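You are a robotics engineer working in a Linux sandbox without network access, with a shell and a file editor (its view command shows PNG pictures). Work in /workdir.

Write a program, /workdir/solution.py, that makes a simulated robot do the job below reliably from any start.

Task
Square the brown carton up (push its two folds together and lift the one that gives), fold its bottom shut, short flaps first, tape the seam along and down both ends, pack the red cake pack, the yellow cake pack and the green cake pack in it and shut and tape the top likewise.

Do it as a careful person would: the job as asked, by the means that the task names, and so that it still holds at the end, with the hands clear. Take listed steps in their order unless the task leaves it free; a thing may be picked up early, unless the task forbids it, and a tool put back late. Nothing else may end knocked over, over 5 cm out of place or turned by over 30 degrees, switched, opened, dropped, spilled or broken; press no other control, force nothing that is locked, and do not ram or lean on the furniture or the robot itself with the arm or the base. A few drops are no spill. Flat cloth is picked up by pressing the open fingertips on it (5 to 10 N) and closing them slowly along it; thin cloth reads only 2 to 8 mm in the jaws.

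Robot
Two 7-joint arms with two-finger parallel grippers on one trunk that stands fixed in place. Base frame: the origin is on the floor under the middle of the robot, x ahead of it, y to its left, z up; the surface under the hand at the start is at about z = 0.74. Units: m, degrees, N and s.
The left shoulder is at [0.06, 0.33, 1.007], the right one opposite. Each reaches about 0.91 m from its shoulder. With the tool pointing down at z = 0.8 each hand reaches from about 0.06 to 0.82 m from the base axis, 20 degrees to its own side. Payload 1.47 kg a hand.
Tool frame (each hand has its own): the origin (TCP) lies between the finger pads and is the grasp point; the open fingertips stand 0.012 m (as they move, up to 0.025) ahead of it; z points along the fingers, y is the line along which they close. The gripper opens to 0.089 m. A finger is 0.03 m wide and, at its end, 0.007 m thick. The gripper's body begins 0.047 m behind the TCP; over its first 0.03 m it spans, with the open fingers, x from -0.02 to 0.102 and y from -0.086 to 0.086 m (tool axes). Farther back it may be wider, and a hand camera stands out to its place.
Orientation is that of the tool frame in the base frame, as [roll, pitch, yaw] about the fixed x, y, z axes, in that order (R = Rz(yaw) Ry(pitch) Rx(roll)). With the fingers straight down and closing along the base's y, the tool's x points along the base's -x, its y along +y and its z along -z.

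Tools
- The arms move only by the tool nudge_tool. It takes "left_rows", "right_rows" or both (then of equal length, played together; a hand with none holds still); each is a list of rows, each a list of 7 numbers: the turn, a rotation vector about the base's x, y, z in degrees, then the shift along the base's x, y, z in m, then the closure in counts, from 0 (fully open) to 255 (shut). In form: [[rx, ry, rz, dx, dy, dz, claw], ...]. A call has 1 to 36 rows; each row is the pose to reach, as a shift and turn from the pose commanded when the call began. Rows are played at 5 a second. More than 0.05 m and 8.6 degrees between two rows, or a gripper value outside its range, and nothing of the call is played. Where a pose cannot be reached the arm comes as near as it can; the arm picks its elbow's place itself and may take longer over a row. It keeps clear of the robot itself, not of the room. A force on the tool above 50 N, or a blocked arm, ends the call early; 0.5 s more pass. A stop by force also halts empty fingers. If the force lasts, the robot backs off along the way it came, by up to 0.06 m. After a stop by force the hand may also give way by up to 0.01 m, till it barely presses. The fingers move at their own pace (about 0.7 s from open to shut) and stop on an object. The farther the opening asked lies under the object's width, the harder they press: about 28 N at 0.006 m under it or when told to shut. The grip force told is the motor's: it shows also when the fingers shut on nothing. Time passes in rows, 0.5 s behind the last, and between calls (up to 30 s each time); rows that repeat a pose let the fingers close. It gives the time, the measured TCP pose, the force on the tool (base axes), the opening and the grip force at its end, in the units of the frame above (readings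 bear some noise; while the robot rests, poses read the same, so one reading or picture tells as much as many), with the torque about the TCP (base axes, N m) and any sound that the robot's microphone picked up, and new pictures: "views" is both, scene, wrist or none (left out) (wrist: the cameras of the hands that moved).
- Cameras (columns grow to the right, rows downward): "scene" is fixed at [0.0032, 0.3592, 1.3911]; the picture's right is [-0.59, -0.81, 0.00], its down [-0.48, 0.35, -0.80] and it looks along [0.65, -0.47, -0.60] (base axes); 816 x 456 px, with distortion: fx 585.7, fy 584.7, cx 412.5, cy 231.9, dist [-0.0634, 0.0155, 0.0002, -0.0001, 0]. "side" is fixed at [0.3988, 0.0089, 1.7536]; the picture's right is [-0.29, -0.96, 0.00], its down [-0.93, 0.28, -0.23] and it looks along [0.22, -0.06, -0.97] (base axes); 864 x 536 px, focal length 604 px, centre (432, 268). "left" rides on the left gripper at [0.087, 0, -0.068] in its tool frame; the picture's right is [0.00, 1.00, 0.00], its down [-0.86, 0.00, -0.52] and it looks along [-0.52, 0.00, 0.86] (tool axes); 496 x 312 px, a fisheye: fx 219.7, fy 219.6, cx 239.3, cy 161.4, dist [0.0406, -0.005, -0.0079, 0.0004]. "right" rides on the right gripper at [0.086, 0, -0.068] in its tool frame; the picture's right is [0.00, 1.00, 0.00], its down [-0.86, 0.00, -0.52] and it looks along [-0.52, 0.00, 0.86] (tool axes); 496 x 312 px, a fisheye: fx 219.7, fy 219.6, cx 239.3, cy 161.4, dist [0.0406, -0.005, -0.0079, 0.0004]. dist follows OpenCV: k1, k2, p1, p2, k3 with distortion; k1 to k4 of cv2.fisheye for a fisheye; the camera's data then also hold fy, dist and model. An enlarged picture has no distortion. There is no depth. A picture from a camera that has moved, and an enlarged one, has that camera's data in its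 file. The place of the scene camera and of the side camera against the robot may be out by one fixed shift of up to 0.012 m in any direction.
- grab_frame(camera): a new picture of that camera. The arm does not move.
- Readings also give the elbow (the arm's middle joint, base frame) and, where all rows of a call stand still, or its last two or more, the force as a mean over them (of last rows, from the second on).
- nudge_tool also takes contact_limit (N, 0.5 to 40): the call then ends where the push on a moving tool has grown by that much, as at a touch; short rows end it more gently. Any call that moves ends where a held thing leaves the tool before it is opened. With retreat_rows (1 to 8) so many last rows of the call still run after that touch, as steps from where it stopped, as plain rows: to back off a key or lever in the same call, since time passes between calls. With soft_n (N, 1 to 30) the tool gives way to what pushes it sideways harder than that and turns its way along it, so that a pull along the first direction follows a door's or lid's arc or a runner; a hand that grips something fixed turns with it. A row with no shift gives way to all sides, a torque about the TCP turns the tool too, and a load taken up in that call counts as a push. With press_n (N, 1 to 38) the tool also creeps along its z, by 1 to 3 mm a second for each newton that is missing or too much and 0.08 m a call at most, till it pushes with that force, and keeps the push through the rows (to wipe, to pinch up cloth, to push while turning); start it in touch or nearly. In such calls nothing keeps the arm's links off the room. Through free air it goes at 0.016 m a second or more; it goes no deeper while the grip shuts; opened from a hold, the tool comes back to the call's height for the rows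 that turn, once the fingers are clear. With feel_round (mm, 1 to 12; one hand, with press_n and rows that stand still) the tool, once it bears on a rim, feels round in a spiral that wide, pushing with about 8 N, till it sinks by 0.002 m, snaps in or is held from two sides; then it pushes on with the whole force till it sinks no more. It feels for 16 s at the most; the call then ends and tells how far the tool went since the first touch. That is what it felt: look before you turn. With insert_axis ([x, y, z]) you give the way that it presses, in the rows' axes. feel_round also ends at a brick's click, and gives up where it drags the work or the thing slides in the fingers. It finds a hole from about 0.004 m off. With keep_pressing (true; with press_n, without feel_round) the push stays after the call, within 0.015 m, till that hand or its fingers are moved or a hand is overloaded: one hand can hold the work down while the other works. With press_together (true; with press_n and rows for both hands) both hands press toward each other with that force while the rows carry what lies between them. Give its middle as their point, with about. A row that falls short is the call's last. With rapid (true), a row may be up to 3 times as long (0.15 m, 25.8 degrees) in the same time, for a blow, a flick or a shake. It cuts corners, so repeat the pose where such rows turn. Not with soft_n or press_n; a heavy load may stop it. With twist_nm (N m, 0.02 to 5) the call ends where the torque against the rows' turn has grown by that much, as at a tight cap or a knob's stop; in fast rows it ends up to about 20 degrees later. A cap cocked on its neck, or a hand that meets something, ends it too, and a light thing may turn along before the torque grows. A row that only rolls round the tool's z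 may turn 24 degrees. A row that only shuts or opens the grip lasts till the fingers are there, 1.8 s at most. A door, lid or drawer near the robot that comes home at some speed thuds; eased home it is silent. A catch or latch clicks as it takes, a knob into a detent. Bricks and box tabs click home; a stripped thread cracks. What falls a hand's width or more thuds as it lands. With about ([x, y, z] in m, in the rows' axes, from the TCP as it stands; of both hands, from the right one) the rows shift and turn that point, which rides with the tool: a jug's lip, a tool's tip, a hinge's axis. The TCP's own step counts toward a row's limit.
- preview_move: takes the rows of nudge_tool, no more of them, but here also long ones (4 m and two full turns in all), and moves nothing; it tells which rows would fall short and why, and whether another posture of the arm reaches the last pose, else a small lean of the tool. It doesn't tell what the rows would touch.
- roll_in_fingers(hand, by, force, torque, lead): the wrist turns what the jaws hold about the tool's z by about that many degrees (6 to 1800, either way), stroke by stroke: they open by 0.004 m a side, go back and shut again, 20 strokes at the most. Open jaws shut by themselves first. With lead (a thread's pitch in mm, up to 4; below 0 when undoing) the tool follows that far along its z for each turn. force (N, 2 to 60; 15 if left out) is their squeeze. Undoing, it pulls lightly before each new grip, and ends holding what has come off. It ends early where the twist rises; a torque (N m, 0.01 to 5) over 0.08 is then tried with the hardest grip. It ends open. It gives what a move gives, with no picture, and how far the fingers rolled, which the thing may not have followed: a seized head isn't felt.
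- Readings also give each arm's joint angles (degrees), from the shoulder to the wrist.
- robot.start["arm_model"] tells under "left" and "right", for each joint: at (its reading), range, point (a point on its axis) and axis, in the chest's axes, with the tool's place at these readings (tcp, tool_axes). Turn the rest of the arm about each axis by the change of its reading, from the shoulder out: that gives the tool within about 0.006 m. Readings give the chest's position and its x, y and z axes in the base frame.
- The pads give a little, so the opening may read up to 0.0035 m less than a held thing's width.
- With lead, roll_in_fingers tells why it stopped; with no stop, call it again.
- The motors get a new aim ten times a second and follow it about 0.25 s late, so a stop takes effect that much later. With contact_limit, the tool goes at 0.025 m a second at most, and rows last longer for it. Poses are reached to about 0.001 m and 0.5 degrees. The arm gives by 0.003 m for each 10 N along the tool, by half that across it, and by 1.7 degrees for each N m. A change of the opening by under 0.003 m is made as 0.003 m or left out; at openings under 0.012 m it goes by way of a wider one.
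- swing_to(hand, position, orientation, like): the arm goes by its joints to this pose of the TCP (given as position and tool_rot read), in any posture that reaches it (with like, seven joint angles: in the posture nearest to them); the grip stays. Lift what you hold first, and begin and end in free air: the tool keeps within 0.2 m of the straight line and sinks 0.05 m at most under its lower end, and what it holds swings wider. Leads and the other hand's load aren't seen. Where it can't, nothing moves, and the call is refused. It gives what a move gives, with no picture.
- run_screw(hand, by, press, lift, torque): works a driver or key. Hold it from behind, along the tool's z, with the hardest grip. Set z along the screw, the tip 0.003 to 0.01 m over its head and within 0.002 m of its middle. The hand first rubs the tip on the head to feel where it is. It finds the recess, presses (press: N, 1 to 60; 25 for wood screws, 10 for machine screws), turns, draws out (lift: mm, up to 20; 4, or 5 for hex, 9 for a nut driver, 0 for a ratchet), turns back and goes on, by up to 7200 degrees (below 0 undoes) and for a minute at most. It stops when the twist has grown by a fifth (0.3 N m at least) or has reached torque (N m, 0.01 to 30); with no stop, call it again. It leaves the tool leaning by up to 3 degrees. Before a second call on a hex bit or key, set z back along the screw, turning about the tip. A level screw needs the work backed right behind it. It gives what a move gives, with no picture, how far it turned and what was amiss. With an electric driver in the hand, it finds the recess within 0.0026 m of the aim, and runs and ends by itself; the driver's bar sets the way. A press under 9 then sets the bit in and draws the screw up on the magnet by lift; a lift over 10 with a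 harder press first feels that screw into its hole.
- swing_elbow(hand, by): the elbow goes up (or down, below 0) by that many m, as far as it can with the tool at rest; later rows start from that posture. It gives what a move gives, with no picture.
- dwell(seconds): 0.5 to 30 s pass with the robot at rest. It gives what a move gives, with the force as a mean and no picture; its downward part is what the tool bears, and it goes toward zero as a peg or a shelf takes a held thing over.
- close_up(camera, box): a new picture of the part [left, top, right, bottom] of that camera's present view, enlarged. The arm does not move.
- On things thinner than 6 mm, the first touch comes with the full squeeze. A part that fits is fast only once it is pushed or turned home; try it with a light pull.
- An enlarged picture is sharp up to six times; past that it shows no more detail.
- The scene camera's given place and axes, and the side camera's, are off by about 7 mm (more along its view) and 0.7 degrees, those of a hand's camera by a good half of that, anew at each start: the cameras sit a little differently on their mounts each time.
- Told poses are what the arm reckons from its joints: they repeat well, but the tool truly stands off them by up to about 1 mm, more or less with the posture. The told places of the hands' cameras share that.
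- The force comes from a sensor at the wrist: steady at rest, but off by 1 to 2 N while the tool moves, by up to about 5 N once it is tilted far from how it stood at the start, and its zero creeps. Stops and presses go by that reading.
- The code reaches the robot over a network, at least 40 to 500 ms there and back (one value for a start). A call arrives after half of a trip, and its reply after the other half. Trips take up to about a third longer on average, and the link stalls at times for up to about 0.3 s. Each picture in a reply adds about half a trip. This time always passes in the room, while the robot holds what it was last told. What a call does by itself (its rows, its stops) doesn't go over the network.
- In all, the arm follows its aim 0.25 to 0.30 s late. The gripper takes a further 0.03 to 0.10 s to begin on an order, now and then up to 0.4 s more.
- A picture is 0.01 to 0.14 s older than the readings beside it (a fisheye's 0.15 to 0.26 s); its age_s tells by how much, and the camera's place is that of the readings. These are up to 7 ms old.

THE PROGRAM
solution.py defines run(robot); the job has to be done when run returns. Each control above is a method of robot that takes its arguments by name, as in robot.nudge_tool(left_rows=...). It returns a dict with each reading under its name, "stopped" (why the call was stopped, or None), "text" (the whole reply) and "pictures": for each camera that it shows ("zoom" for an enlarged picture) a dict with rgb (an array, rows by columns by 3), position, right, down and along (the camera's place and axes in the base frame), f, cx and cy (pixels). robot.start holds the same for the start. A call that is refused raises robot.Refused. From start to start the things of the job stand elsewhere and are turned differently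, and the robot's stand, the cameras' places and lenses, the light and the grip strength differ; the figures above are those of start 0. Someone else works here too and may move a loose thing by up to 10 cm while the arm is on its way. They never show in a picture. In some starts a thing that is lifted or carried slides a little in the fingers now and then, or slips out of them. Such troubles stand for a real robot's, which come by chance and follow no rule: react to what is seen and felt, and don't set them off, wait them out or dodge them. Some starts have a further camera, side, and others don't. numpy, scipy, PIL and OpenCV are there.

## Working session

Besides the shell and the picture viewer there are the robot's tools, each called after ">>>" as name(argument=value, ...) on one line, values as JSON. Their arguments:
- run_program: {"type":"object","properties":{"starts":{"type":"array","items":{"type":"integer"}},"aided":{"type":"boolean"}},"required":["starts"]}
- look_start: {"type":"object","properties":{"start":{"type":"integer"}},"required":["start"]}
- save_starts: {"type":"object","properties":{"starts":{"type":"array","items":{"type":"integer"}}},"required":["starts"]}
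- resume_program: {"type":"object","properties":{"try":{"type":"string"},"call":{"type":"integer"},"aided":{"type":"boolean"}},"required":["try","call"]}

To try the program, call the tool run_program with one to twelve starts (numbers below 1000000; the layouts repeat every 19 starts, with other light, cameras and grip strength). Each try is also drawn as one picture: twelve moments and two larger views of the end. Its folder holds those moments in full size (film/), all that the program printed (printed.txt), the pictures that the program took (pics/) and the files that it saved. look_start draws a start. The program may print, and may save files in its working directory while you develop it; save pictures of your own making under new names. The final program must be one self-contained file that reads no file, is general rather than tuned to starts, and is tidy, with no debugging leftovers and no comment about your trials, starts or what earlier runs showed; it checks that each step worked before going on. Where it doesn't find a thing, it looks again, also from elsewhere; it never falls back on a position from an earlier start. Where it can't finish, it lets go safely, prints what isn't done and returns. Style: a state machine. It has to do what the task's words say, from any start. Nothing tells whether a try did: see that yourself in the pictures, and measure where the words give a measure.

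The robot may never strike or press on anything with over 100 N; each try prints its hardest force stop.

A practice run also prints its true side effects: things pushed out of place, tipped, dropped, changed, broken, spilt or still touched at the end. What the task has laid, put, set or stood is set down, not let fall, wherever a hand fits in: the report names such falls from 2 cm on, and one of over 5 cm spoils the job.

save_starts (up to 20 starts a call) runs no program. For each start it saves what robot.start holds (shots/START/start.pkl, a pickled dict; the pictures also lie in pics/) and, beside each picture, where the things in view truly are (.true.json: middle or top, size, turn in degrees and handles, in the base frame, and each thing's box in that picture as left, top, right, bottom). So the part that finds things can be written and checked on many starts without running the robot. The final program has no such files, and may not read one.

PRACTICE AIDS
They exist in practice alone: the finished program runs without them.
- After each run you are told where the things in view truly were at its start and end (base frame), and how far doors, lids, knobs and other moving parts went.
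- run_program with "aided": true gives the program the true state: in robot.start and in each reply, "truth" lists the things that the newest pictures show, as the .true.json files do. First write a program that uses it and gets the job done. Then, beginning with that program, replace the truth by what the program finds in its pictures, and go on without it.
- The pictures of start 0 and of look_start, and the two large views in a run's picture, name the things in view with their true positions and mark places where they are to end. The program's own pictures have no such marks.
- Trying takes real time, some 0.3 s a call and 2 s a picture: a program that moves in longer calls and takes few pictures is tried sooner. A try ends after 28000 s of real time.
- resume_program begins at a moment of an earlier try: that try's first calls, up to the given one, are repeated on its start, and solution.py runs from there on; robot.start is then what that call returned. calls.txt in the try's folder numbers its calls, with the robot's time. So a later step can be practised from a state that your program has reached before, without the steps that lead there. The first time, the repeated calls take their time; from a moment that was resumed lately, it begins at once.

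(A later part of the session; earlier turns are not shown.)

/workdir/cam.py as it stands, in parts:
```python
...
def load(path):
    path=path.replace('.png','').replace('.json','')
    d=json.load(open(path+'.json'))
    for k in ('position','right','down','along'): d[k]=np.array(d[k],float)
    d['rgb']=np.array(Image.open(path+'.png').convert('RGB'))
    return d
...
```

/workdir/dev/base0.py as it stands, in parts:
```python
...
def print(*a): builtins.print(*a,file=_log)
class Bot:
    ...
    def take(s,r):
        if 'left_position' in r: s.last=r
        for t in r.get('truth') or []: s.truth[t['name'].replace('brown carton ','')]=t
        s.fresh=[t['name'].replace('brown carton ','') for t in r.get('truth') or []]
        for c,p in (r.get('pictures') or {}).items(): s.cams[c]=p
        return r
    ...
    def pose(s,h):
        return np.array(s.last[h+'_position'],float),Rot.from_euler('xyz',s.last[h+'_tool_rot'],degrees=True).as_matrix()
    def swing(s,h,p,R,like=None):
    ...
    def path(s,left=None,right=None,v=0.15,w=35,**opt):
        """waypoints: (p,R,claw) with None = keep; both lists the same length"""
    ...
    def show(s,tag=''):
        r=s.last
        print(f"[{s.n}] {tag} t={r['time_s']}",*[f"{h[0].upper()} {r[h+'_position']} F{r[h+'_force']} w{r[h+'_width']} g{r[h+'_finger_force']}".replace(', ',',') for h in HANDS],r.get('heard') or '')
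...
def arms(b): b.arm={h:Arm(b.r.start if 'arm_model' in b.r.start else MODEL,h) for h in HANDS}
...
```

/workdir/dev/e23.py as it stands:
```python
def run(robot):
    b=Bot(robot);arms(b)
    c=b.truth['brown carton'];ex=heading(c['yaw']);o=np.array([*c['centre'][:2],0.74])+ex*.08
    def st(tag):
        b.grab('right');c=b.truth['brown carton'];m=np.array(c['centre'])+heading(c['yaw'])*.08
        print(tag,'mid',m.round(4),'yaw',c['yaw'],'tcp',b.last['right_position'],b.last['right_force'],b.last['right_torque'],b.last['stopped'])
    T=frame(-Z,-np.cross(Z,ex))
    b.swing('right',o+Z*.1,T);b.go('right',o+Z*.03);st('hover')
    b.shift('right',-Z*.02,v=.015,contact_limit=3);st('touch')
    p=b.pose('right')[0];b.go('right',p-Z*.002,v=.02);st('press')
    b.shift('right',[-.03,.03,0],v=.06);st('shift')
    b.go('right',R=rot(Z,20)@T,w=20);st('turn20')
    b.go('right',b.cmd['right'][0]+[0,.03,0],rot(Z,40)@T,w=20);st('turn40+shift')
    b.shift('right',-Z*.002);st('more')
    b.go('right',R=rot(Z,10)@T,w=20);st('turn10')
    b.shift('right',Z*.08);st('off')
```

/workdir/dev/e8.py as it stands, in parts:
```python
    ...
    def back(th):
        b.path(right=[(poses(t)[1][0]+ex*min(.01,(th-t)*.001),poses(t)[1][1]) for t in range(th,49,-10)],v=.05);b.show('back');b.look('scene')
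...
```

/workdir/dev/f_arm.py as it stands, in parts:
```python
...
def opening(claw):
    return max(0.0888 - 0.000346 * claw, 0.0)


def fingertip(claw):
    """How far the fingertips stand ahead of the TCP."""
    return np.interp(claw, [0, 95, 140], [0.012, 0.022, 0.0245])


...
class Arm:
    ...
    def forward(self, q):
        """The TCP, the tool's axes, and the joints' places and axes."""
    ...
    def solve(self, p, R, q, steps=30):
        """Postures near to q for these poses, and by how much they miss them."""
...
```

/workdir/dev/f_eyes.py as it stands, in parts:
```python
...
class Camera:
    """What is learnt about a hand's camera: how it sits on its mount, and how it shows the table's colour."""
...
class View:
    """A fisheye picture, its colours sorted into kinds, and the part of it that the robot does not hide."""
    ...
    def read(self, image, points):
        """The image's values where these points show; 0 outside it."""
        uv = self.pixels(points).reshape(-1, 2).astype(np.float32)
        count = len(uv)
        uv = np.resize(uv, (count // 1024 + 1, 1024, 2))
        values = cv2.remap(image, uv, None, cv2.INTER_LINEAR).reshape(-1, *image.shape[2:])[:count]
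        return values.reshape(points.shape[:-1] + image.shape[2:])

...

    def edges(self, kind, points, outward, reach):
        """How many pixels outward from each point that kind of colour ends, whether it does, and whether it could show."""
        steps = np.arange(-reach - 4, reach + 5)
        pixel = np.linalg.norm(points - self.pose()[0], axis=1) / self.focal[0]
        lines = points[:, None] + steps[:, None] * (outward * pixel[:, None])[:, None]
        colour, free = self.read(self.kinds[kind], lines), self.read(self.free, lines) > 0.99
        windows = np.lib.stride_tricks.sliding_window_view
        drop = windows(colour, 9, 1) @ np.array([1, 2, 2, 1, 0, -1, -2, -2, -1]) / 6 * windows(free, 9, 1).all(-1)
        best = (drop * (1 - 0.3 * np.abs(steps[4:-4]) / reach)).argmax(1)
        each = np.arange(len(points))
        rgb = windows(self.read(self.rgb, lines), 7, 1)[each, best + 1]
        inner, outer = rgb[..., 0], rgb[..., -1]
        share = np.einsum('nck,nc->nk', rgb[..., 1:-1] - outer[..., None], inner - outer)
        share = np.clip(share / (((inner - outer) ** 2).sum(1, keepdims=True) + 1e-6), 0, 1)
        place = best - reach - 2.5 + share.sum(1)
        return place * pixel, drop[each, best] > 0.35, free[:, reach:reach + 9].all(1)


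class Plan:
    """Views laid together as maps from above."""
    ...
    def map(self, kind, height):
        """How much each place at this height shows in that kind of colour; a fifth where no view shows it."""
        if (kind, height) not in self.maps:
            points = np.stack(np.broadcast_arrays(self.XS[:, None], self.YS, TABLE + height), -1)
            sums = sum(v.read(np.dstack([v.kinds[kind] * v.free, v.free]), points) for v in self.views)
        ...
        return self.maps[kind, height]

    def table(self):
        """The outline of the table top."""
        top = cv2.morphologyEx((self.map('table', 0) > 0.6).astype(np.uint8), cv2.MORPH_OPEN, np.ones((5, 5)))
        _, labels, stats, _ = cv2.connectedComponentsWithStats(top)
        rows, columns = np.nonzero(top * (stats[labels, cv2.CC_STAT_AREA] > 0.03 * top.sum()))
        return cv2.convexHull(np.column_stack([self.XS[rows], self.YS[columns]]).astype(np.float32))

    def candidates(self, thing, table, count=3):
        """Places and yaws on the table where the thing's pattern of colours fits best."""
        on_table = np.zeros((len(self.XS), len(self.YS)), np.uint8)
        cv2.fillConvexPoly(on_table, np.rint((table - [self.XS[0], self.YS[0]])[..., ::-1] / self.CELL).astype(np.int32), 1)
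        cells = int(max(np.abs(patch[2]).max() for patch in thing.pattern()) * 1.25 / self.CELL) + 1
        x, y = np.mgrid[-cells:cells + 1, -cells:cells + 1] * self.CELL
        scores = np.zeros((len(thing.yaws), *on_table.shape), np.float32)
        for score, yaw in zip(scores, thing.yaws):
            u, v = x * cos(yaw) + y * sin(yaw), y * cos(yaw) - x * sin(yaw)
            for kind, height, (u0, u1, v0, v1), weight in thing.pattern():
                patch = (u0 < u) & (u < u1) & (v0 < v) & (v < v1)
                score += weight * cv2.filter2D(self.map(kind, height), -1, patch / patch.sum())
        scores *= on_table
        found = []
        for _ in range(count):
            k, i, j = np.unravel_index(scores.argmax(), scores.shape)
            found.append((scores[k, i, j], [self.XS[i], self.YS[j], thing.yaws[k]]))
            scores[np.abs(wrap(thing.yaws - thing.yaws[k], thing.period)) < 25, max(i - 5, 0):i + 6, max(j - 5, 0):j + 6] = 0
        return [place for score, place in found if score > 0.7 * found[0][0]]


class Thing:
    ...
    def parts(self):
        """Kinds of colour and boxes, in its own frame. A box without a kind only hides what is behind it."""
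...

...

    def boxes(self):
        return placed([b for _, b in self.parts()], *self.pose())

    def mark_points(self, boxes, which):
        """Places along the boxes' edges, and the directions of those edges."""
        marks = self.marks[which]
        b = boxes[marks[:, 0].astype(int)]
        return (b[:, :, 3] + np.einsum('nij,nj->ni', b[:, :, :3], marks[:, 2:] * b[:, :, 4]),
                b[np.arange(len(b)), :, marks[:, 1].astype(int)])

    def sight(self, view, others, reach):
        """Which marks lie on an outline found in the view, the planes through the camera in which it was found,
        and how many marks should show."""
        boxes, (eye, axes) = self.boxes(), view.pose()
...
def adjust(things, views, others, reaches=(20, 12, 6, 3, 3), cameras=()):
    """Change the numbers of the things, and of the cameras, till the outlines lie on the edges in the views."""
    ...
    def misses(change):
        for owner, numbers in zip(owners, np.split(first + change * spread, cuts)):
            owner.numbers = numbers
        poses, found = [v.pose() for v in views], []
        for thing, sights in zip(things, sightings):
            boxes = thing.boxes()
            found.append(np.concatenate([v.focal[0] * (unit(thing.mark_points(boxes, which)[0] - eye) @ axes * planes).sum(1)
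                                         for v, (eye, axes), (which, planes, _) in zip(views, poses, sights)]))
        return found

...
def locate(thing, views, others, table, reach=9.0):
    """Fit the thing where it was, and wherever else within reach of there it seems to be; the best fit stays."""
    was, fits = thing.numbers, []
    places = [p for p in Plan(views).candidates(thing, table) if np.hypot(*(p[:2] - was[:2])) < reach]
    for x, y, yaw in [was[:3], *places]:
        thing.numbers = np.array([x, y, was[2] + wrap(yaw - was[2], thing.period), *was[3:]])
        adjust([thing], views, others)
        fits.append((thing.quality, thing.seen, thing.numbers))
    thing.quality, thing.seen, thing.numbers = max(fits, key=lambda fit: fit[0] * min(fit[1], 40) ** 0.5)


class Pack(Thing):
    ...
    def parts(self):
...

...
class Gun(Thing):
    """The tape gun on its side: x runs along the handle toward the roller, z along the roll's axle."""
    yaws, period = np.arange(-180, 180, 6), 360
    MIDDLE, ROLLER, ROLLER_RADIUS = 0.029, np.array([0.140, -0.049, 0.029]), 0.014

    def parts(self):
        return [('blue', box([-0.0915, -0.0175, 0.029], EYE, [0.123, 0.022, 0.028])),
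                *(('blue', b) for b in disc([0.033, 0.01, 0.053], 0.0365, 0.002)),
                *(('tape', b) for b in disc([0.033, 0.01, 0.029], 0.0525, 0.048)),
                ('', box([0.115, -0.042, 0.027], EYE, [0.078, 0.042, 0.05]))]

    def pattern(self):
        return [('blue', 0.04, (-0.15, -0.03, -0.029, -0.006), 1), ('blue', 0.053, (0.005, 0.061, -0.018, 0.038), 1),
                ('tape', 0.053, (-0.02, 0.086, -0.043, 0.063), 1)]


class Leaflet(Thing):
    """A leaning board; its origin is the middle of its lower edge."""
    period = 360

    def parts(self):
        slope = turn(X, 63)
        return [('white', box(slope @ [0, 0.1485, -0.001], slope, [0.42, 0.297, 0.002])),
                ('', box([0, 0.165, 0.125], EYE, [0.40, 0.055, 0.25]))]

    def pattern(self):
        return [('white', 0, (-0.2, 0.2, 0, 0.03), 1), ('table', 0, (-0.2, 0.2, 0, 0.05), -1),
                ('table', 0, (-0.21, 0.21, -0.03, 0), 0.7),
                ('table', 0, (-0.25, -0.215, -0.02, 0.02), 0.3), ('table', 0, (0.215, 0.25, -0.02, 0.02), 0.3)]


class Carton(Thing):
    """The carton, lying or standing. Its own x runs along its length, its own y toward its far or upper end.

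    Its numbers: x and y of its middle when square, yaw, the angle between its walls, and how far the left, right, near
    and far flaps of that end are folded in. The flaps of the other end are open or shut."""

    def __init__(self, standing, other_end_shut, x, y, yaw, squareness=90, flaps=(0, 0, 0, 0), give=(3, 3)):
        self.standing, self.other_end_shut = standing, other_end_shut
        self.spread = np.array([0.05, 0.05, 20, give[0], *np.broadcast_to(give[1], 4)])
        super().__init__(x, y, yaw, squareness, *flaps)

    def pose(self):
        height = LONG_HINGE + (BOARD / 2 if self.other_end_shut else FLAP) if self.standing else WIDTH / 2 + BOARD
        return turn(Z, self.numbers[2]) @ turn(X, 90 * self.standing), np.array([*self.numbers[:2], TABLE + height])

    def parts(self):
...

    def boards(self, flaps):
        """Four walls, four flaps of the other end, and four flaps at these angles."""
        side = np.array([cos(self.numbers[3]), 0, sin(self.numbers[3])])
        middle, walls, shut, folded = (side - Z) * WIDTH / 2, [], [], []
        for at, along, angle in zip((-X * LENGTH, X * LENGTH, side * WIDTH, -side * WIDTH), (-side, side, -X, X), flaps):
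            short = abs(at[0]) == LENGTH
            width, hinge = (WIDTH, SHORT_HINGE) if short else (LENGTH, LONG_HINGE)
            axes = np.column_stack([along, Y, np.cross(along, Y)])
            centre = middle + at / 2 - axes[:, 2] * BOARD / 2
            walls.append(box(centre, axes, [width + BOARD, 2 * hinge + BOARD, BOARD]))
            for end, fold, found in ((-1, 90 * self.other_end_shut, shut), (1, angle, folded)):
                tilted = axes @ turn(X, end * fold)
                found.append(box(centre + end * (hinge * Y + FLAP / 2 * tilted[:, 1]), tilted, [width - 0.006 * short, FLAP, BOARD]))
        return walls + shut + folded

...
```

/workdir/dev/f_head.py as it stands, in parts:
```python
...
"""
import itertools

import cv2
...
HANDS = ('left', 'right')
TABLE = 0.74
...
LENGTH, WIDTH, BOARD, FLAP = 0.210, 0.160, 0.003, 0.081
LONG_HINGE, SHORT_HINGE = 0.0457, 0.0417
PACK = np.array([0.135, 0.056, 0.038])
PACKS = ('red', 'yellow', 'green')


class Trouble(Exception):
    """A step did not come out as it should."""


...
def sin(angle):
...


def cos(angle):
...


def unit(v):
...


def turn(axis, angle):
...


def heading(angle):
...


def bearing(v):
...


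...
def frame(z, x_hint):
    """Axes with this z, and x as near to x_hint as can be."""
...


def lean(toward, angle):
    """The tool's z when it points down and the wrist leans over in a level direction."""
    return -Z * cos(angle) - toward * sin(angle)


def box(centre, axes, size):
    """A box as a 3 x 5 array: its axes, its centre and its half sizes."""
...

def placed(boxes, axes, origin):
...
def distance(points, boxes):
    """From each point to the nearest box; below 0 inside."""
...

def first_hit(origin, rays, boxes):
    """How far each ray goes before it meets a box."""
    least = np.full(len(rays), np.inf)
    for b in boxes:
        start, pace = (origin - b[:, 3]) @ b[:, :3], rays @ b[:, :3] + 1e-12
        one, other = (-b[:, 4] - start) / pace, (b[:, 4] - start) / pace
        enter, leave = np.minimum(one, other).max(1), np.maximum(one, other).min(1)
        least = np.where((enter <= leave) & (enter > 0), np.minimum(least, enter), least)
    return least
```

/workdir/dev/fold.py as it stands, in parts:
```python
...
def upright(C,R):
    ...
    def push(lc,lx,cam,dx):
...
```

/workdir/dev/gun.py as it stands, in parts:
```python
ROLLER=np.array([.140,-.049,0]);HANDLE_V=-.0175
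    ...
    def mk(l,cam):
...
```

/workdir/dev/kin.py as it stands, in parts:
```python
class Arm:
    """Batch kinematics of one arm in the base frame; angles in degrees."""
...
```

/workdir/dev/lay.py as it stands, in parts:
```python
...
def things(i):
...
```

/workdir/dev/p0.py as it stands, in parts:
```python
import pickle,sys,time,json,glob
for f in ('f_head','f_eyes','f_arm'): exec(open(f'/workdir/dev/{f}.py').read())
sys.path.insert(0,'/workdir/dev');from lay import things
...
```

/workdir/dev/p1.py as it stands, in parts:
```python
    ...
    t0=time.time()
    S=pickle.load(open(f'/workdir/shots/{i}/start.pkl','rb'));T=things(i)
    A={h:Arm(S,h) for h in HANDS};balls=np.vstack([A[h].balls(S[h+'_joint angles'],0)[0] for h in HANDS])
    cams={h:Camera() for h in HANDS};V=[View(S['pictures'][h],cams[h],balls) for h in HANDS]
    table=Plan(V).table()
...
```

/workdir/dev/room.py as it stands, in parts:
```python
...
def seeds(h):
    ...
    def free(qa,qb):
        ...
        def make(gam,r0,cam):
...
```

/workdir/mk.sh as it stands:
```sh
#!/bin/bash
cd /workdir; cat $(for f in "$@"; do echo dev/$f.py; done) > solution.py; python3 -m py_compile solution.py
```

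```bash
cd /workdir && grep -rh "stopped" runs/*/log.txt | sed 's/row [0-9]*/row N/' | sort | uniq -c | sort -rn | head -12; grep -rh SHORT runs/*/log.txt | head -3; head -8 runs/032_start0/calls.txt | cut -c1-200; grep -n -i "refus" runs/027_start0/calls.txt | head -3 | cut -c1-200; python3 - <<'E'
import pickle,numpy as np
L=pickle.load(open('/workdir/v/layouts.pkl','rb'))
for i,(W,t) in L.items(): print(i,'edge %.2f y %.2f..%.2f'%(t[...,0].min(),t[...,1].min(),t[...,1].max()),' '.join('%s(%.2f,%.2f,%.0f)'%(n[0],*v[:3]) for n,v in list(W.items())[:4]))
E
```

```text
      4   stopped: stopped in row N (right hand): the force on the tool changed by as much as was asked; the 
      3   stopped: stopped in row N (left hand): the force on the tool changed by as much as was asked; the c
      1 touch mid [ 0.5467 -0.2393  0.742 ] yaw -117.0 tcp [0.5471, -0.2394, 0.765] [-0.3, 0.0, 0.7] [-0.02, -0.01, 0.0] stopped in row N (right hand): the force on the tool changed by as much as was asked; the commanded pose now lies on the row's line, as far along as the tool got
      1   stopped: stopped in row N (right hand): the held thing left the tool; the commanded pose is now th
      1   stopped: stopped in row N (right hand): the force on the tool changed by as much as was asked; the
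      1   stopped: stopped in row N (left hand): the arm was blocked (forearm on something outside); the comm
      1   preview left hand would fall short: row N, 8, 9, 10 (row 7: the arm is stretched; short by 0.009 m and 0.0 degrees; no clear posture reaches the last pose from here; it does with the tool turned by [10.0, -27.0, 8.0] degrees about the base axes) {'stopped': None, 'left hand would fall short': 'row 7, 8, 9, 10 (row 7: the arm is stretched; short by 0.009 m and 0.0 degrees; no clear posture reaches the last pose from here; it does with the tool turned by [10.0, -27.0, 8.0] degrees about the base axes)'}
      1   preview left hand would fall short: row N, 5, 6, 7, 8, 9, 10, 11, 12, 13, 14, 15, 16, 17, 18, 19, 20, 21 (row 4: the arm is stretched; short by 0.01 m and 0.0 degrees; no clear posture reaches the last pose from here; it does with the tool turned by [-13.0, -27.0, 4.0] degrees about the base axes) {'stopped': None, 'left hand would fall short': 'row 4, 5, 6, 7, 8, 9, 10, 11, 12, 13, 14, 15, 16, 17, 18, 19, 20, 21 (row 4: the arm is stretched; short by 0.01 m and 0.0 degrees; no clear posture reaches the last pose from here; it does with the tool turned by [-13.0, -27.0, 4.0] degrees about the base axes)'}
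      1   preview every row Nis in reach {'stopped': None, 'every row is in reach': ''}
1 2.0 s swing_to
2 3.3 s nudge_tool
3 3.4 s grab_frame
4 4.9 s nudge_tool
5 5.0 s grab_frame
6 5.9 s nudge_tool
7 6.0 s grab_frame
8 7.5 s nudge_tool
0 edge 0.37 y -0.85..0.46 b(0.58,-0.17,-117) r(0.58,0.13,-107) y(0.62,0.28,-182) g(0.73,0.13,-183)
1 edge 0.37 y -0.88..0.44 b(0.53,-0.09,-104) r(0.53,0.26,-129) y(0.48,0.12,-160) g(0.71,0.08,-150)
2 edge 0.32 y -0.75..0.55 b(0.55,0.00,-95) r(0.41,0.18,-67) y(0.54,0.27,-52) g(0.77,0.28,-183)
3 edge 0.32 y -0.91..0.40 b(0.48,-0.18,-104) r(0.70,-0.11,-126) y(0.44,0.09,-161) g(0.71,0.08,-75)
4 edge 0.42 y -0.81..0.50 b(0.57,-0.11,-77) r(0.48,0.11,-93) y(0.57,0.18,-105) g(0.75,0.14,-123)
5 edge 0.28 y -0.80..0.50 b(0.48,-0.11,-49) r(0.36,0.26,-104) y(0.49,0.20,-111) g(0.65,0.26,-156)
6 edge 0.43 y -0.84..0.44 b(0.60,-0.11,-108) r(0.50,0.09,-141) y(0.64,0.16,-106) g(0.75,0.10,-96)
7 edge 0.41 y -0.82..0.50 b(0.60,-0.09,-105) r(0.49,0.20,-112) y(0.66,0.26,-181) g(0.69,0.18,-11)
8 edge 0.37 y -0.88..0.40 b(0.46,-0.17,-77) r(0.44,0.04,-107) y(0.56,0.04,-109) g(0.78,0.06,-73)
9 edge 0.37 y -0.83..0.50 b(0.69,-0.05,-88) r(0.45,0.17,-117) y(0.60,0.15,-97) g(0.67,0.29,-18)
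10 edge 0.32 y -0.86..0.46 b(0.50,-0.13,-23) r(0.41,0.19,-181) y(0.40,0.06,-86) g(0.65,0.10,-50)
11 edge 0.31 y -0.91..0.41 b(0.51,-0.26,-76) r(0.47,0.22,-20) y(0.63,-0.01,-73) g(0.42,-0.03,-165)
12 edge 0.32 y -0.90..0.40 b(0.52,-0.17,-90) r(0.41,0.17,-82) y(0.52,0.08,-93) g(0.68,0.14,-31)
13 edge 0.41 y -0.88..0.40 b(0.68,-0.20,-76) r(0.49,0.04,-33) y(0.66,0.10,-113) g(0.81,0.07,-138)
14 edge 0.47 y -0.83..0.50 b(0.65,-0.05,-98) r(0.54,0.24,-134) y(0.68,0.21,-100) g(0.88,0.22,-103)
15 edge 0.37 y -0.83..0.45 b(0.52,-0.20,-95) r(0.49,-0.02,-177) y(0.55,0.11,-97) g(0.77,0.12,-114)
16 edge 0.37 y -0.85..0.44 b(0.62,-0.07,-78) r(0.49,0.15,-124) y(0.64,0.23,-105) g(0.77,0.15,-141)
17 edge 0.28 y -0.81..0.51 b(0.38,-0.05,-71) r(0.34,0.15,-82) y(0.52,0.14,-102) g(0.64,0.21,-117)
18 edge 0.47 y -0.86..0.44 b(0.61,-0.19,-73) r(0.55,0.06,-114) y(0.72,0.02,-162) g(0.70,0.20,-114)
```

```bash
cd /workdir && python3 - <<'E'
s=open('dev/f_eyes.py').read()
s=s.replace('''        return [('white', 0, (-0.2, 0.2, 0, 0.03), 1), ('table', 0, (-0.2, 0.2, 0, 0.05), -1),
                ('table', 0, (-0.21, 0.21, -0.03, 0), 0.7),
                ('table', 0, (-0.25, -0.215, -0.02, 0.02), 0.3), ('table', 0, (0.215, 0.25, -0.02, 0.02), 0.3)]''',
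'''        return [('white', 0, (-0.2, 0.2, 0, 0.03), 1), ('white', 0, (-0.2, 0.2, -0.03, 0), -1),
                ('table', 0, (-0.2, 0.2, 0, 0.05), -0.5), ('white', 0, (-0.27, -0.22, 0, 0.03), -0.6),
                ('white', 0, (0.22, 0.27, 0, 0.03), -0.6)]''')
s=s.replace("key=lambda fit: fit[0] * min(fit[1], 40) ** 0.5","key=lambda fit: fit[0] ** 2 * fit[1] ** 0.5")
s=s.replace('''        scores *= on_table
''','''        scores *= cv2.erode(on_table, np.ones((7, 7)))
''')
open('dev/f_eyes.py','w').write(s)
s=open('dev/f_head.py').read()
s=s.replace("import itertools\n","import collections\nimport itertools\nimport re\n")
open('dev/f_head.py','w').write(s)
E
python3 dev/p1.py | sed 's/ | r .* | b / | /' ; python3 - <<'E'
import sys;sys.path.insert(0,'/workdir/dev');from lay import things
print({t['centre'][2] for i in range(19) for n,t in things(i).items() if 'pack' in n},{tuple(t['size']) for i in range(19) for n,t in things(i).items() if 'pack' in n or 'leaflet' in n or 'gun' in n})
E
cat > dev/f_hands.py <<'E'


Pose = collections.namedtuple('Pose', 'p R claw')
Way = collections.namedtuple('Way', 'poses postures option')


def shifted(pose, shift):
    return pose._replace(p=pose.p + shift)


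def tips_on(point, normal, R, claw):
    """The pose that sets the fingertips, centred over the point, against a plane through it."""
    reach = 0.015 * abs(normal @ R[:, 0]) + (opening(claw) / 2 + 0.007) * abs(normal @ R[:, 1])
    return Pose(point + normal * reach - R[:, 2] * fingertip(claw), R, claw)


def edge_at(point, R, side, claw):
    """The pose that has the fingertips' edge at the point: the edge on the camera's side (1) or on the other (-1)."""
    return Pose(point - R @ [side * 0.015, 0, fingertip(claw)], R, claw)


def ball_gap(balls, others):
    if len(others) == 0:
        return np.ones(balls.shape[:-1])
    apart = np.linalg.norm(balls[..., None, :3] - others[:, :3], axis=-1) - others[:, 3]
    return apart.min(-1) - balls[..., 3]


class Hands:
    """Both arms: what they were last told, what they report, and how they get about."""

    def __init__(self, robot):
        self.robot, self.reading, self.heard = robot, robot.start, ''
        self.arms = {h: Arm(robot.start, h) for h in HANDS}
        self.aim = {h: self.pose(h, round((opening(0) - self.width(h)) / 0.000346)) for h in HANDS}
        self.load = {h: () for h in HANDS}

    def call(self, name, **arguments):
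        reply = getattr(self.robot, name)(**arguments)
        if 'left_position' in reply:
            self.reading = reply
        self.heard += str(reply.get('heard') or '')
        return reply

    def pose(self, hand, claw=None):
        return Pose(np.array(self.reading[hand + '_position']),
                    Rotation.from_euler('xyz', self.reading[hand + '_tool_rot'], degrees=True).as_matrix(),
                    self.aim[hand].claw if claw is None else np.clip(claw, 0, 255))

    def joints(self, hand):
        return np.array(self.reading[hand + '_joint angles'])

    def force(self, hand):
        return np.array(self.reading[hand + '_force'])

    def width(self, hand):
        return self.reading[hand + '_width']

    def balls(self, hand):
        return self.arms[hand].balls(self.joints(hand), self.aim[hand].claw, self.load[hand])[0]

    def wait(self, seconds):
        self.call('dwell', seconds=seconds)

    def move(self, speed, touch=None, **ways):
        """Lead the hands through their lists of poses, together. With touch, tell whether a push that hard ended it."""
        rows = {h: [self.aim[h]] for h in ways}
        for k in range(max(map(len, ways.values()))):
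            legs = {h: (rows[h][-1], way[min(k, len(way) - 1)]) for h, way in ways.items()}
            turns = {h: Rotation.from_matrix(b.R @ a.R.T) for h, (a, b) in legs.items()}
            count = int(np.ceil(max(max(1, 5 * np.linalg.norm(b.p - a.p) / speed, np.degrees(turns[h].magnitude()) / 7)
                                    for h, (a, b) in legs.items()) - 1e-6))
            for h, (a, b) in legs.items():
                rows[h] += [Pose(a.p + f * (b.p - a.p), Rotation.from_rotvec(f * turns[h].as_rotvec()).as_matrix() @ a.R,
                                 round(a.claw + f * (b.claw - a.claw))) for f in np.arange(1, count + 1) / count]
        rows = {h: way[1:] for h, way in rows.items()}
        while all(rows.values()):
            played = min(36, *map(len, rows.values()))
            reply = self.call('nudge_tool', **({'contact_limit': touch} if touch else {}), **{
                h + '_rows': [[*Rotation.from_matrix(R @ self.aim[h].R.T).as_rotvec(degrees=True).tolist(),
                               *(p - self.aim[h].p).tolist(), int(claw)] for p, R, claw in way[:played]]
                for h, way in rows.items()})
            stop, short = reply['stopped'], any('short' in key for key in reply)
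            if stop:
                played = int((re.findall(r'row (\d+)', stop) or [played])[0])
            self.aim.update({h: way[max(played, 1) - 1] for h, way in rows.items()})
            if stop or short:
                missed = max(np.linalg.norm(self.pose(h).p - self.aim[h].p) for h in rows)
                self.aim = {h: self.pose(h) if h in rows or 'force' in str(stop) else self.aim[h] for h in HANDS}
                if stop and touch and 'as was asked' in stop:
                    return True
                if (stop and ('left the tool' not in stop or any(len(self.load[h]) for h in rows))) or missed > 0.04:
                    raise Trouble(stop or 'a hand could not reach its place')
                return self.move(speed, touch, **{h: way[played - 1:] for h, way in rows.items()}) if stop else False
            rows = {h: way[played:] for h, way in rows.items()}
        return False

    def shift(self, hand, shift, speed=0.1, touch=None):
        return self.move(speed, touch, **{hand: [shifted(self.aim[hand], shift)]})

    def grip(self, hand, claw):
        self.move(0.1, **{hand: [self.aim[hand]._replace(claw=claw)] * 2})

    def plan(self, hand, options, make, avoid, near=None, beside=None, seeds=24):
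        """Of the lists of poses that make gives for the options, the one that the arm can follow best.

        It keeps off the boxes in avoid. For each pose, near holds boxes that only the fingers may touch, and beside
        the other arm's balls. The arm begins in its present posture if seeds is 0."""
        arm, options = self.arms[hand], list(options)
        ways = [make(*option) for option in options]
        starts = np.array([self.joints(hand), *arm.seeds[:seeds]])
        owner, q = np.repeat(np.arange(len(ways)), len(starts)), np.tile(starts, (len(ways), 1))
        postures, margins = np.zeros((len(q), 0, 7)), np.full((len(q), 4), 1.5)
        for k, poses in enumerate(zip(*ways)):
            q, error = arm.solve(np.array([x.p for x in poses])[owner], np.array([x.R for x in poses])[owner], q, 8 if k else 25)
            balls = arm.balls(q, poses[0].claw, self.load[hand])
            gap = distance(balls[..., :3], avoid) - balls[..., 3]
            gap[:, :FINGERS] += 0.02
            if near:
                rest = balls[:, FINGERS:]
                gap[:, FINGERS:] = np.minimum(gap[:, FINGERS:], distance(rest[..., :3], near[k]) - rest[..., 3] + 0.012)
            if beside:
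                gap = np.minimum(gap, ball_gap(balls, beside[k]))
            wrist, elbow = balls[:, -3, :3], balls[:, -1, :3]
            margins = np.minimum(margins, np.column_stack([
                gap.min(1) / 0.03, (np.min([*(q - arm.low).T, *(arm.high - q).T, np.abs(q[:, 5]) + 5], axis=0) - 3) / 20,
                np.min([0.649 - np.linalg.norm(wrist - arm.shoulder, axis=1), elbow[:, 0] + 0.04, elbow[:, 2] - 1.04], axis=0) / 0.04,
                1.5 - error / 0.001]))
            postures = np.concatenate([postures, q[:, None]], 1)
            keep = margins.min(1) > -0.2
            if not keep.any():
                raise Trouble(f'the {hand} arm has no clear way for the next move')
            owner, q, postures, margins = owner[keep], q[keep], postures[keep], margins[keep]
        scores = (np.minimum(margins, 1).min(1) + 0.1 * margins.sum(1) + 0.2 * arm.forward(postures[:, 0])[2][:, 3, 2]
                  - 0.001 * np.abs(postures[:, 0] - starts[0]).max(1))
        best = scores.argmax()
        self.margins = margins[best]
        return Way(ways[owner[best]], postures[best], options[owner[best]])

    def swept(self, hand, way):
        """The arm's balls at each pose of a way."""
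        return [self.arms[hand].balls(q, pose.claw, self.load[hand])[0] for pose, q in zip(way.poses, way.postures)]

    def swing(self, hand, q, depth=0):
        """Go to a posture by the joints, in halves where the robot won't do it at once."""
        (p,), (R,), _, _ = self.arms[hand].forward(q)
        try:
            reply = self.call('swing_to', hand=hand, position=p.tolist(), like=q.tolist(),
                              orientation=Rotation.from_matrix(R).as_euler('xyz', degrees=True).tolist())
        except self.robot.Refused as refusal:
            if depth == 3:
                raise Trouble(f'the {hand} arm cannot swing there') from refusal
            for goal in ((self.joints(hand) + q) / 2, q):
                self.swing(hand, goal, depth + 1)
            return
        self.aim[hand] = Pose(p, R, self.aim[hand].claw)
        if reply['stopped']:
            self.aim[hand] = self.pose(hand)
            raise Trouble(reply['stopped'])

    def travel(self, hand, way, avoid):
        """Go through free air to the beginning of a way: straight by the joints, or lifted, or by a posture between."""
        arm, claw = self.arms[hand], way.poses[0].claw
        rival = self.balls(HANDS[hand == 'left'])
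        inward = unit([-0.3, 0.5 * np.sign(arm.shoulder[1]), 0])
        lifts = np.array([0 * Z, 0.06 * Z, 0.06 * (Z + inward), 0.13 * (Z + inward), 0.22 * (Z + inward)])

        def lifted(q):
            p, R, _, _ = arm.forward(q)
            found, error = arm.solve(p + lifts, R, np.tile(q, (len(lifts), 1)))
            return found[error < 0.001]

        def cost(a, b):
            """For each pair of postures: the length of the swing, and a heavy charge for coming near to things."""
            a, b = np.broadcast_arrays(a, b)
            q = np.linspace(a, b, 16).reshape(-1, 7)
            balls = arm.balls(q, min(claw, self.aim[hand].claw), self.load[hand])
            gap = np.minimum(distance(balls[..., :3], avoid) - balls[..., 3], ball_gap(balls, rival))
            gap = np.minimum(gap, np.minimum(balls[..., 0] + 0.02, 1.6 - balls[..., 2])).min(1).reshape(16, -1)
            wanted = np.minimum(np.linspace(gap[0], gap[-1], 16) - 0.005, 0.04)
            charge = 200 * np.maximum(wanted - gap, 0).max(0) + 50 * np.maximum(0.03 - gap[-1], 0)
            if len(self.load[hand]):
                charge += 2 * np.maximum(arm.forward(q)[1][:, 2, 2] - 0.5, 0).reshape(16, -1).max(0)
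            length = np.abs(a - b).max(-1)
            return charge.reshape(length.shape) + length / 300 + 0.15 * (length > 0.5)

        first, last = self.joints(hand), way.postures[0]
        if np.abs(first - last).max() > 1:
            outs, ins = lifted(first), lifted(last)
            leave, arrive = cost(first, outs) - cost(first, outs[:1]), cost(last, ins) - cost(last, ins[:1])
            totals = leave[:, None] + cost(outs[:, None], ins) + arrive
            i, j = np.unravel_index(totals.argmin(), totals.shape)
            route = [outs[i], ins[j]]
            if totals.min() > np.abs(first - last).max() / 300 + 0.9:
                middles = np.clip((first + last) / 2 + np.random.default_rng(0).normal(0, 30, (60, 7)), arm.low + 5, arm.high - 5)
                middles = middles[arm.forward(middles)[2][:, 3, 2] > 1.1]
                ahead, behind = leave + cost(outs, middles[:, None]), arrive + cost(ins, middles[:, None])
                k = (ahead.min(1) + behind.min(1)).argmin()
                if ahead[k].min() + behind[k].min() < totals.min():
                    route = [outs[ahead[k].argmin()], middles[k], ins[behind[k].argmin()]]
            for q in [*route, last]:
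                if np.abs(q - self.joints(hand)).max() > 1:
                    self.swing(hand, q)
        if claw != self.aim[hand].claw or np.linalg.norm(way.poses[0].p - self.aim[hand].p) > 0.001:
            self.move(0.1, **{hand: way.poses[:1] * 2})
E
```

```text
 0 x0.37 | b q0.96/295 -2,-6,-0 | q0.88/81 (0.69,-0.50,-0) | l q0.80/148 (0.83,-0.13,-84) 4s
 1 x0.37 | b q0.92/300 0,-1,-1 | q0.82/111 (0.64,-0.57,20) | l q0.80/163 (0.85,-0.27,-84) 4s
 2 x0.32 | b q0.92/312 1,3,-0 | q0.89/109 (0.60,-0.46,-18) | l q0.63/163 (0.74,0.01,-108) 4s
 3 x0.32 | b q0.94/359 -0,-3,-1 | q0.85/112 (0.65,-0.58,-0) | l q0.74/133 (0.81,-0.15,-91) 4s
 4 x0.42 | b q0.96/299 3,-3,-0 | q0.72/85 (0.76,-0.50,21) | l q0.55/134 (0.86,-0.06,-91) 5s
 5 x0.28 | b q0.96/332 4,-1,-0 | q0.77/110 (0.47,-0.51,14) | l q0.64/155 (0.77,-0.03,-94) 5s
 6 x0.43 | b q0.95/352 (0.60,-0.11,-108) | q0.86/228 6,-1,-1 | l q0.66/94 (0.88,-0.22,-76) 4s
 7 x0.41 | b q0.97/307 -7,-1,-1 | q0.90/104 (0.61,-0.49,-16) | l q0.70/127 (0.85,-0.18,-89) 4s
 8 x0.37 | b q0.91/379 2,-2,-1 | q0.82/181 (0.63,-0.62,-26) | l q0.81/160 (0.75,-0.25,-94) 4s
 9 x0.37 | b q0.99/292 (0.69,-0.05,-88) | q0.80/150 (0.69,-0.51,-17) | l q0.70/130 (0.85,-0.13,-87) 4s
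10 x0.32 | b q0.94/321 1,-0,-1 | q0.89/160 2,2,-1 | l q0.74/136 (0.80,-0.10,-95) 4s
11 x0.31 | b q0.94/338 -6,-2,-1 | q0.82/180 (0.63,-0.60,18) | l q0.65/142 (0.81,-0.25,-94) 4s
12 x0.32 | b q0.96/386 -1,-3,-0 | q0.94/144 (0.53,-0.59,-0) | l q0.91/119 (0.78,-0.26,-88) 4s
13 x0.41 | b q0.93/263 0,0,-0 | q0.88/103 3,-1,-0 | l q0.82/84 (0.88,-0.23,-98) 4s
14 x0.47 | b q0.95/255 -1,-3,-0 | q0.80/158 (0.67,-0.46,21) | l q0.82/126 (0.93,-0.20,-107) 4s
15 x0.37 | b q0.93/259 1,-4,-1 | q0.87/84 (0.66,-0.56,-1) | l q0.96/123 (0.80,-0.27,-90) 5s
16 x0.37 | b q0.92/332 -0,-1,0 | q0.86/148 (0.58,-0.48,-14) | l q0.82/148 (0.83,-0.20,-91) 4s
17 x0.28 | b q0.95/402 2,-1,-0 | q0.88/165 (0.52,-0.44,19) | l q0.69/148 (0.74,-0.09,-90) 4s
18 x0.47 | b q0.93/291 -0,1,0 | q0.86/149 3,-1,-0 | l q0.78/111 (0.88,-0.19,-88) 4s
{0.759} {(0.42, 0.193, 0.265), (0.307, 0.125, 0.058), (0.135, 0.056, 0.038)}
```

```bash
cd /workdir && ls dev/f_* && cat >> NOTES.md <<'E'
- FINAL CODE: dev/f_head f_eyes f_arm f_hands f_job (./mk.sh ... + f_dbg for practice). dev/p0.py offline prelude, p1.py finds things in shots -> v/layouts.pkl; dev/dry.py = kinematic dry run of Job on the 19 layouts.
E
python3 - <<'E'
s=open('dev/f_eyes.py').read()
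s=s.replace('''        pixel = np.linalg.norm(points - self.pose()[0], axis=1) / self.focal[0]
''','''        pixel = self.grain(points - self.pose()[0])
''').replace('''    def edges(self, kind, points, outward, reach):
        """How many pixels outward from each point that kind of colour ends, whether it does, and whether it could show."""''',
'''    def grain(self, sights):
        """The size of a pixel at the ends of these lines of sight, but no finer than the models are."""
        return np.maximum(np.linalg.norm(sights, axis=1) / self.focal[0], 0.0012)

    def edges(self, kind, points, outward, reach):
        """How far outward from each point that kind of colour ends, whether it does, and whether it could show."""''')
s=s.replace('''            boxes = thing.boxes()
            found.append(np.concatenate([v.focal[0] * (unit(thing.mark_points(boxes, which)[0] - eye) @ axes * planes).sum(1)
                                         for v, (eye, axes), (which, planes, _) in zip(views, poses, sights)]))
''','''            boxes, parts = thing.boxes(), []
            for view, (eye, axes), (which, planes, _) in zip(views, poses, sights):
                lines = thing.mark_points(boxes, which)[0] - eye
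                parts.append((lines @ axes * planes).sum(1) / view.grain(lines))
            found.append(np.concatenate(parts))
''')
s=s.replace('''    def boxes(self):
        return placed([b for _, b in self.parts()], *self.pose())
''','''    def boxes(self):
        return placed([b for _, b in self.parts()], *self.pose())

    def bulk(self):
        """The boxes to keep clear of."""
        return self.boxes()

    def middle(self):
        return self.boxes()[0, :, 3]

    def found(self):
        return self.quality > 0.55 and self.seen >= 25
''')
s=s.replace('''    MIDDLE, ROLLER, ROLLER_RADIUS = 0.029, np.array([0.140, -0.049, 0.029]), 0.014
''','''    ROLLER, ROLLER_RADIUS = np.array([0.140, -0.049, 0.029]), 0.014
    BALLS = np.array([(0.033, 0.01, 0.029, 0.056), (0.14, -0.049, 0.042, 0.016), (0.14, -0.049, 0.016, 0.016),
                      (0.105, -0.03, 0.029, 0.028), (-0.14, -0.0175, 0.029, 0.018), (-0.11, -0.0175, 0.029, 0.018)])
''')
s=s.replace('''                ('tape', 0.053, (-0.02, 0.086, -0.043, 0.063), 1)]
''','''                ('tape', 0.053, (-0.02, 0.086, -0.043, 0.063), 1)]

    def bulk(self):
        return placed([self.parts()[0][1], box([0.067, 0, 0.029], EYE, [0.174, 0.125, 0.058])], *self.pose())


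class HeldGun(Gun):
    """The gun in the jaws, its handle backed by the palm. Its numbers: how far it has slid along its own x and z,
    and pivoted."""
    spread = np.array([0.01, 0.003, 6])

    def __init__(self):
        super().__init__(0, 0, 0)
        self.hand = None

    def grip(self):
        """The tool's axes and place in the gun's frame."""
        along, up, pivot = self.numbers
        return frame([sin(48 + pivot), 0, -cos(48 + pivot)], X), np.array([-0.075 + along, -0.0175, 0.03 + up])

    def pose(self):
        R, p = self.grip()
        return self.hand.R @ R.T, self.hand.p - self.hand.R @ R.T @ p

    def hand_for(self, axes, origin, claw=255):
        """The pose of the hand that gives the gun this pose."""
        R, p = self.grip()
        return Pose(origin + axes @ p, axes @ R, claw)

    def balls(self):
        R, p = self.grip()
        return np.column_stack([(self.BALLS[:, :3] - p) @ R, self.BALLS[:, 3]])
''')
s=s.replace('''    def boards(self, flaps):
''','''    def middle(self):
        return self.boxes()[:4, :, 3].mean(0)

    def level_axes(self):
        """Along it from left to right, and across it from near to far."""
        return heading(self.numbers[2]), heading(self.numbers[2] + 90)

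    def folded(self, short, near=None, far=None):
        """Its boxes with the flaps at these angles; the long ones stay as they are unless given."""
        long = [self.numbers[6 + k] if angle is None else angle for k, angle in enumerate((near, far))]
        return placed(self.boards([short, short, *long]), *self.pose())

    def hinge(self, flap):
        """The middle of a flap's hinge, and the way inward from it."""
        b = self.folded(0, 0, 0)[8 + flap]
        return b[:, 3] - FLAP / 2 * b[:, 1], b[:, 2]

    def boards(self, flaps):
''')
open('dev/f_eyes.py','w').write(s)
s=open('dev/f_head.py').read()
s=s.replace('''class Trouble(Exception):
    """A step did not come out as it should."""
''','''Pose = collections.namedtuple('Pose', 'p R claw')
Way = collections.namedtuple('Way', 'poses postures option')


class Trouble(Exception):
    """A step did not come out as it should."""


def require(condition, otherwise):
    if not condition:
        raise Trouble(otherwise)
''').replace("PACKS = ('red', 'yellow', 'green')\n\n\n","PACKS = ('red', 'yellow', 'green')\nLEFT, RIGHT, NEAR, FAR = range(4)\n\n")
s=s.replace('''def lean(toward, angle):
    """The tool's z when it points down and the wrist leans over in a level direction."""
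    return -Z * cos(angle) - toward * sin(angle)
''','''def lean(toward, angle, also_toward=X, also_angle=0):
    """The tool's z when it points down and the wrist leans over in one or two level directions."""
    return unit(-Z - toward * sin(angle) / cos(angle) - also_toward * sin(also_angle) / cos(also_angle))
''')
s=s.replace('''def first_hit(''','''def inside(points, outline):
    """How far within a convex outline on the table the points lie."""
    normals = unit((np.roll(outline, -1, 0) - outline) @ [[0, 1], [-1, 0]])
    normals *= np.sign((outline.mean(0) - outline[0]) @ normals[0])
    return (points[..., :2] @ normals.T - (outline * normals).sum(1)).min(-1)


def first_hit(''')
open('dev/f_head.py','w').write(s)
s=open('dev/f_eyes.py').read()
s=s.replace("return cv2.convexHull(np.column_stack([self.XS[rows], self.YS[columns]]).astype(np.float32))","return cv2.convexHull(np.column_stack([self.XS[rows], self.YS[columns]]).astype(np.float32))[:, 0].astype(float)")
s=s.replace('''        on_table = np.zeros((len(self.XS), len(self.YS)), np.uint8)
        cv2.fillConvexPoly(on_table, np.rint((table - [self.XS[0], self.YS[0]])[..., ::-1] / self.CELL).astype(np.int32), 1)
''','''        places = np.stack(np.broadcast_arrays(self.XS[:, None], self.YS), -1)
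        on_table = (inside(places, table) > 0.015) & (np.linalg.norm(places - thing.numbers[:2], axis=-1) < reach)
''').replace("def candidates(self, thing, table, count=3):","def candidates(self, thing, table, reach, count=3):").replace("scores *= cv2.erode(on_table, np.ones((7, 7)))","scores *= on_table")
s=s.replace('''"""Places and yaws on the table where the thing's pattern of colours fits best."""''','''"""Places and yaws on the table, within reach of where the thing was, at which its pattern fits best."""''')
s=s.replace('''    places = [p for p in Plan(views).candidates(thing, table) if np.hypot(*(p[:2] - was[:2])) < reach]
    for x, y, yaw in [was[:3], *places]:''','''    for x, y, yaw in [was[:3], *Plan(views).candidates(thing, table, reach)]:''')
open('dev/f_eyes.py','w').write(s)
s=open('dev/f_hands.py').read()
s=s.replace('''Pose = collections.namedtuple('Pose', 'p R claw')
Way = collections.namedtuple('Way', 'poses postures option')


''','')
s=s.replace('''    def plan(self, hand''','''    def push(self, hand, direction, zero):
        """How hard the hand pushes that way, beyond the force read when it was free."""
        return (zero - self.force(hand)) @ direction

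    def press(self, hand, direction, force, zero, most=0.016):
        """Step forth or back along the direction till the hand pushes that hard, and tell how far it went."""
        gone = 0
        for _ in range(10):
            missing = force - self.push(hand, direction, zero)
            if abs(missing) < 0.25 * force:
                return gone
            step = np.clip(missing * 0.0006, -0.003, 0.003)
            gone += step
            require(abs(gone) <= most, f'the {hand} hand did not meet what it was to press on')
            self.shift(hand, step * direction, 0.03)
        return gone

    def plan(self, hand''')
open('dev/f_hands.py','w').write(s)
E
cat > dev/f_job.py <<'E'


# ---------------------------------------------------------------------------------------------- the job

def flap_pose(carton, flap, angle, R, claw, face=1, aside=0.0):
    """The pose with the fingertips on a flap's outer face (1) or inner face (-1), when it is folded in by that angle."""
    hinge, inward = carton.hinge(flap)
    up, normal = Z * cos(angle) + inward * sin(angle), face * (Z * sin(angle) - inward * cos(angle))
    return tips_on(hinge + aside * carton.level_axes()[0] + 0.062 * up + normal * BOARD / 2, normal, R, claw)


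def footprints(places, length, width):
    """Points all over a rectangle (from and to, along its own x and y), for each place x, y, yaw of it."""
    u, v = (a.ravel() for a in np.meshgrid(np.linspace(*length, 7), np.linspace(*width, 5)))
    x, y, yaw = np.asarray(places, float).T[..., None]
    return np.stack([x + u * cos(yaw) - v * sin(yaw), y + u * sin(yaw) + v * cos(yaw), TABLE + 0.01 + 0 * (x + u)], -1)


def shortfall(margin, wanted):
    return np.maximum(wanted - margin, 0)


class Job:
    """The state machine. Each state does one step, checks it, and names the next state."""
    TRIES = 4
    SLAB = box([0.5, 0, TABLE / 2], EYE, [1.6, 2.4, TABLE])

    def __init__(self, robot):
        self.hands = Hands(robot)
        self.cameras = {h: Camera() for h in HANDS}
        self.carton = Carton(False, False, 0, 0, -90, 2, give=(0, 0))
        self.packs = [Pack(colour, 0, 0, -90) for colour in PACKS]
        self.gun, self.leaflet, self.table = Gun(0, 0, 0), Leaflet(0, 0, -90), None
        self.held, self.slots, self.count = None, [], collections.Counter()

    def run(self, state='survey'):
        troubles = collections.Counter()
        while state != 'done':
            try:
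                state = getattr(self, state)()
            except Trouble as trouble:
                print(f'{state}: {trouble}')
                raise

    # ------------------------------------------------------------------------------------------ looking

    def loose(self):
        return [self.carton, *self.packs, *([] if self.held else [self.gun])]

    def others(self, *but):
        """The boxes of all that stands on the table."""
        return [b for thing in (*self.loose(), self.leaflet) if thing not in but and thing.numbers[0] for b in thing.bulk()]

    def room(self, *but):
        return [self.SLAB, *self.others(*but)]

    def watch(self, hand, target, bearings=(90, 120, 150), away=0.38, tilts=(10, 20)):
        """Bring a hand's camera to look at a point. Bearings count from ahead round the hand's own side."""
        def make(round_by, tilt):
            out = heading(round_by if hand == 'left' else -round_by)
            R = frame(lean(out, tilt), out)
            return [Pose(target - R @ [0.087 - away * sin(19), 0, away * cos(19) - 0.068], R, 0)]

        rival = [self.hands.balls(HANDS[hand == 'left'])]
        way = self.hands.plan(hand, itertools.product(bearings, tilts), make, self.room(), beside=rival)
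        self.hands.travel(hand, way, self.room())

    def views(self, *hands):
        self.hands.wait(0.5)
        balls = np.vstack([self.hands.balls(h) for h in HANDS])
        return [View(self.hands.call('grab_frame', camera=h)['pictures'][h], self.cameras[h], balls) for h in hands]

    def update(self, views, things, reach=0.15):
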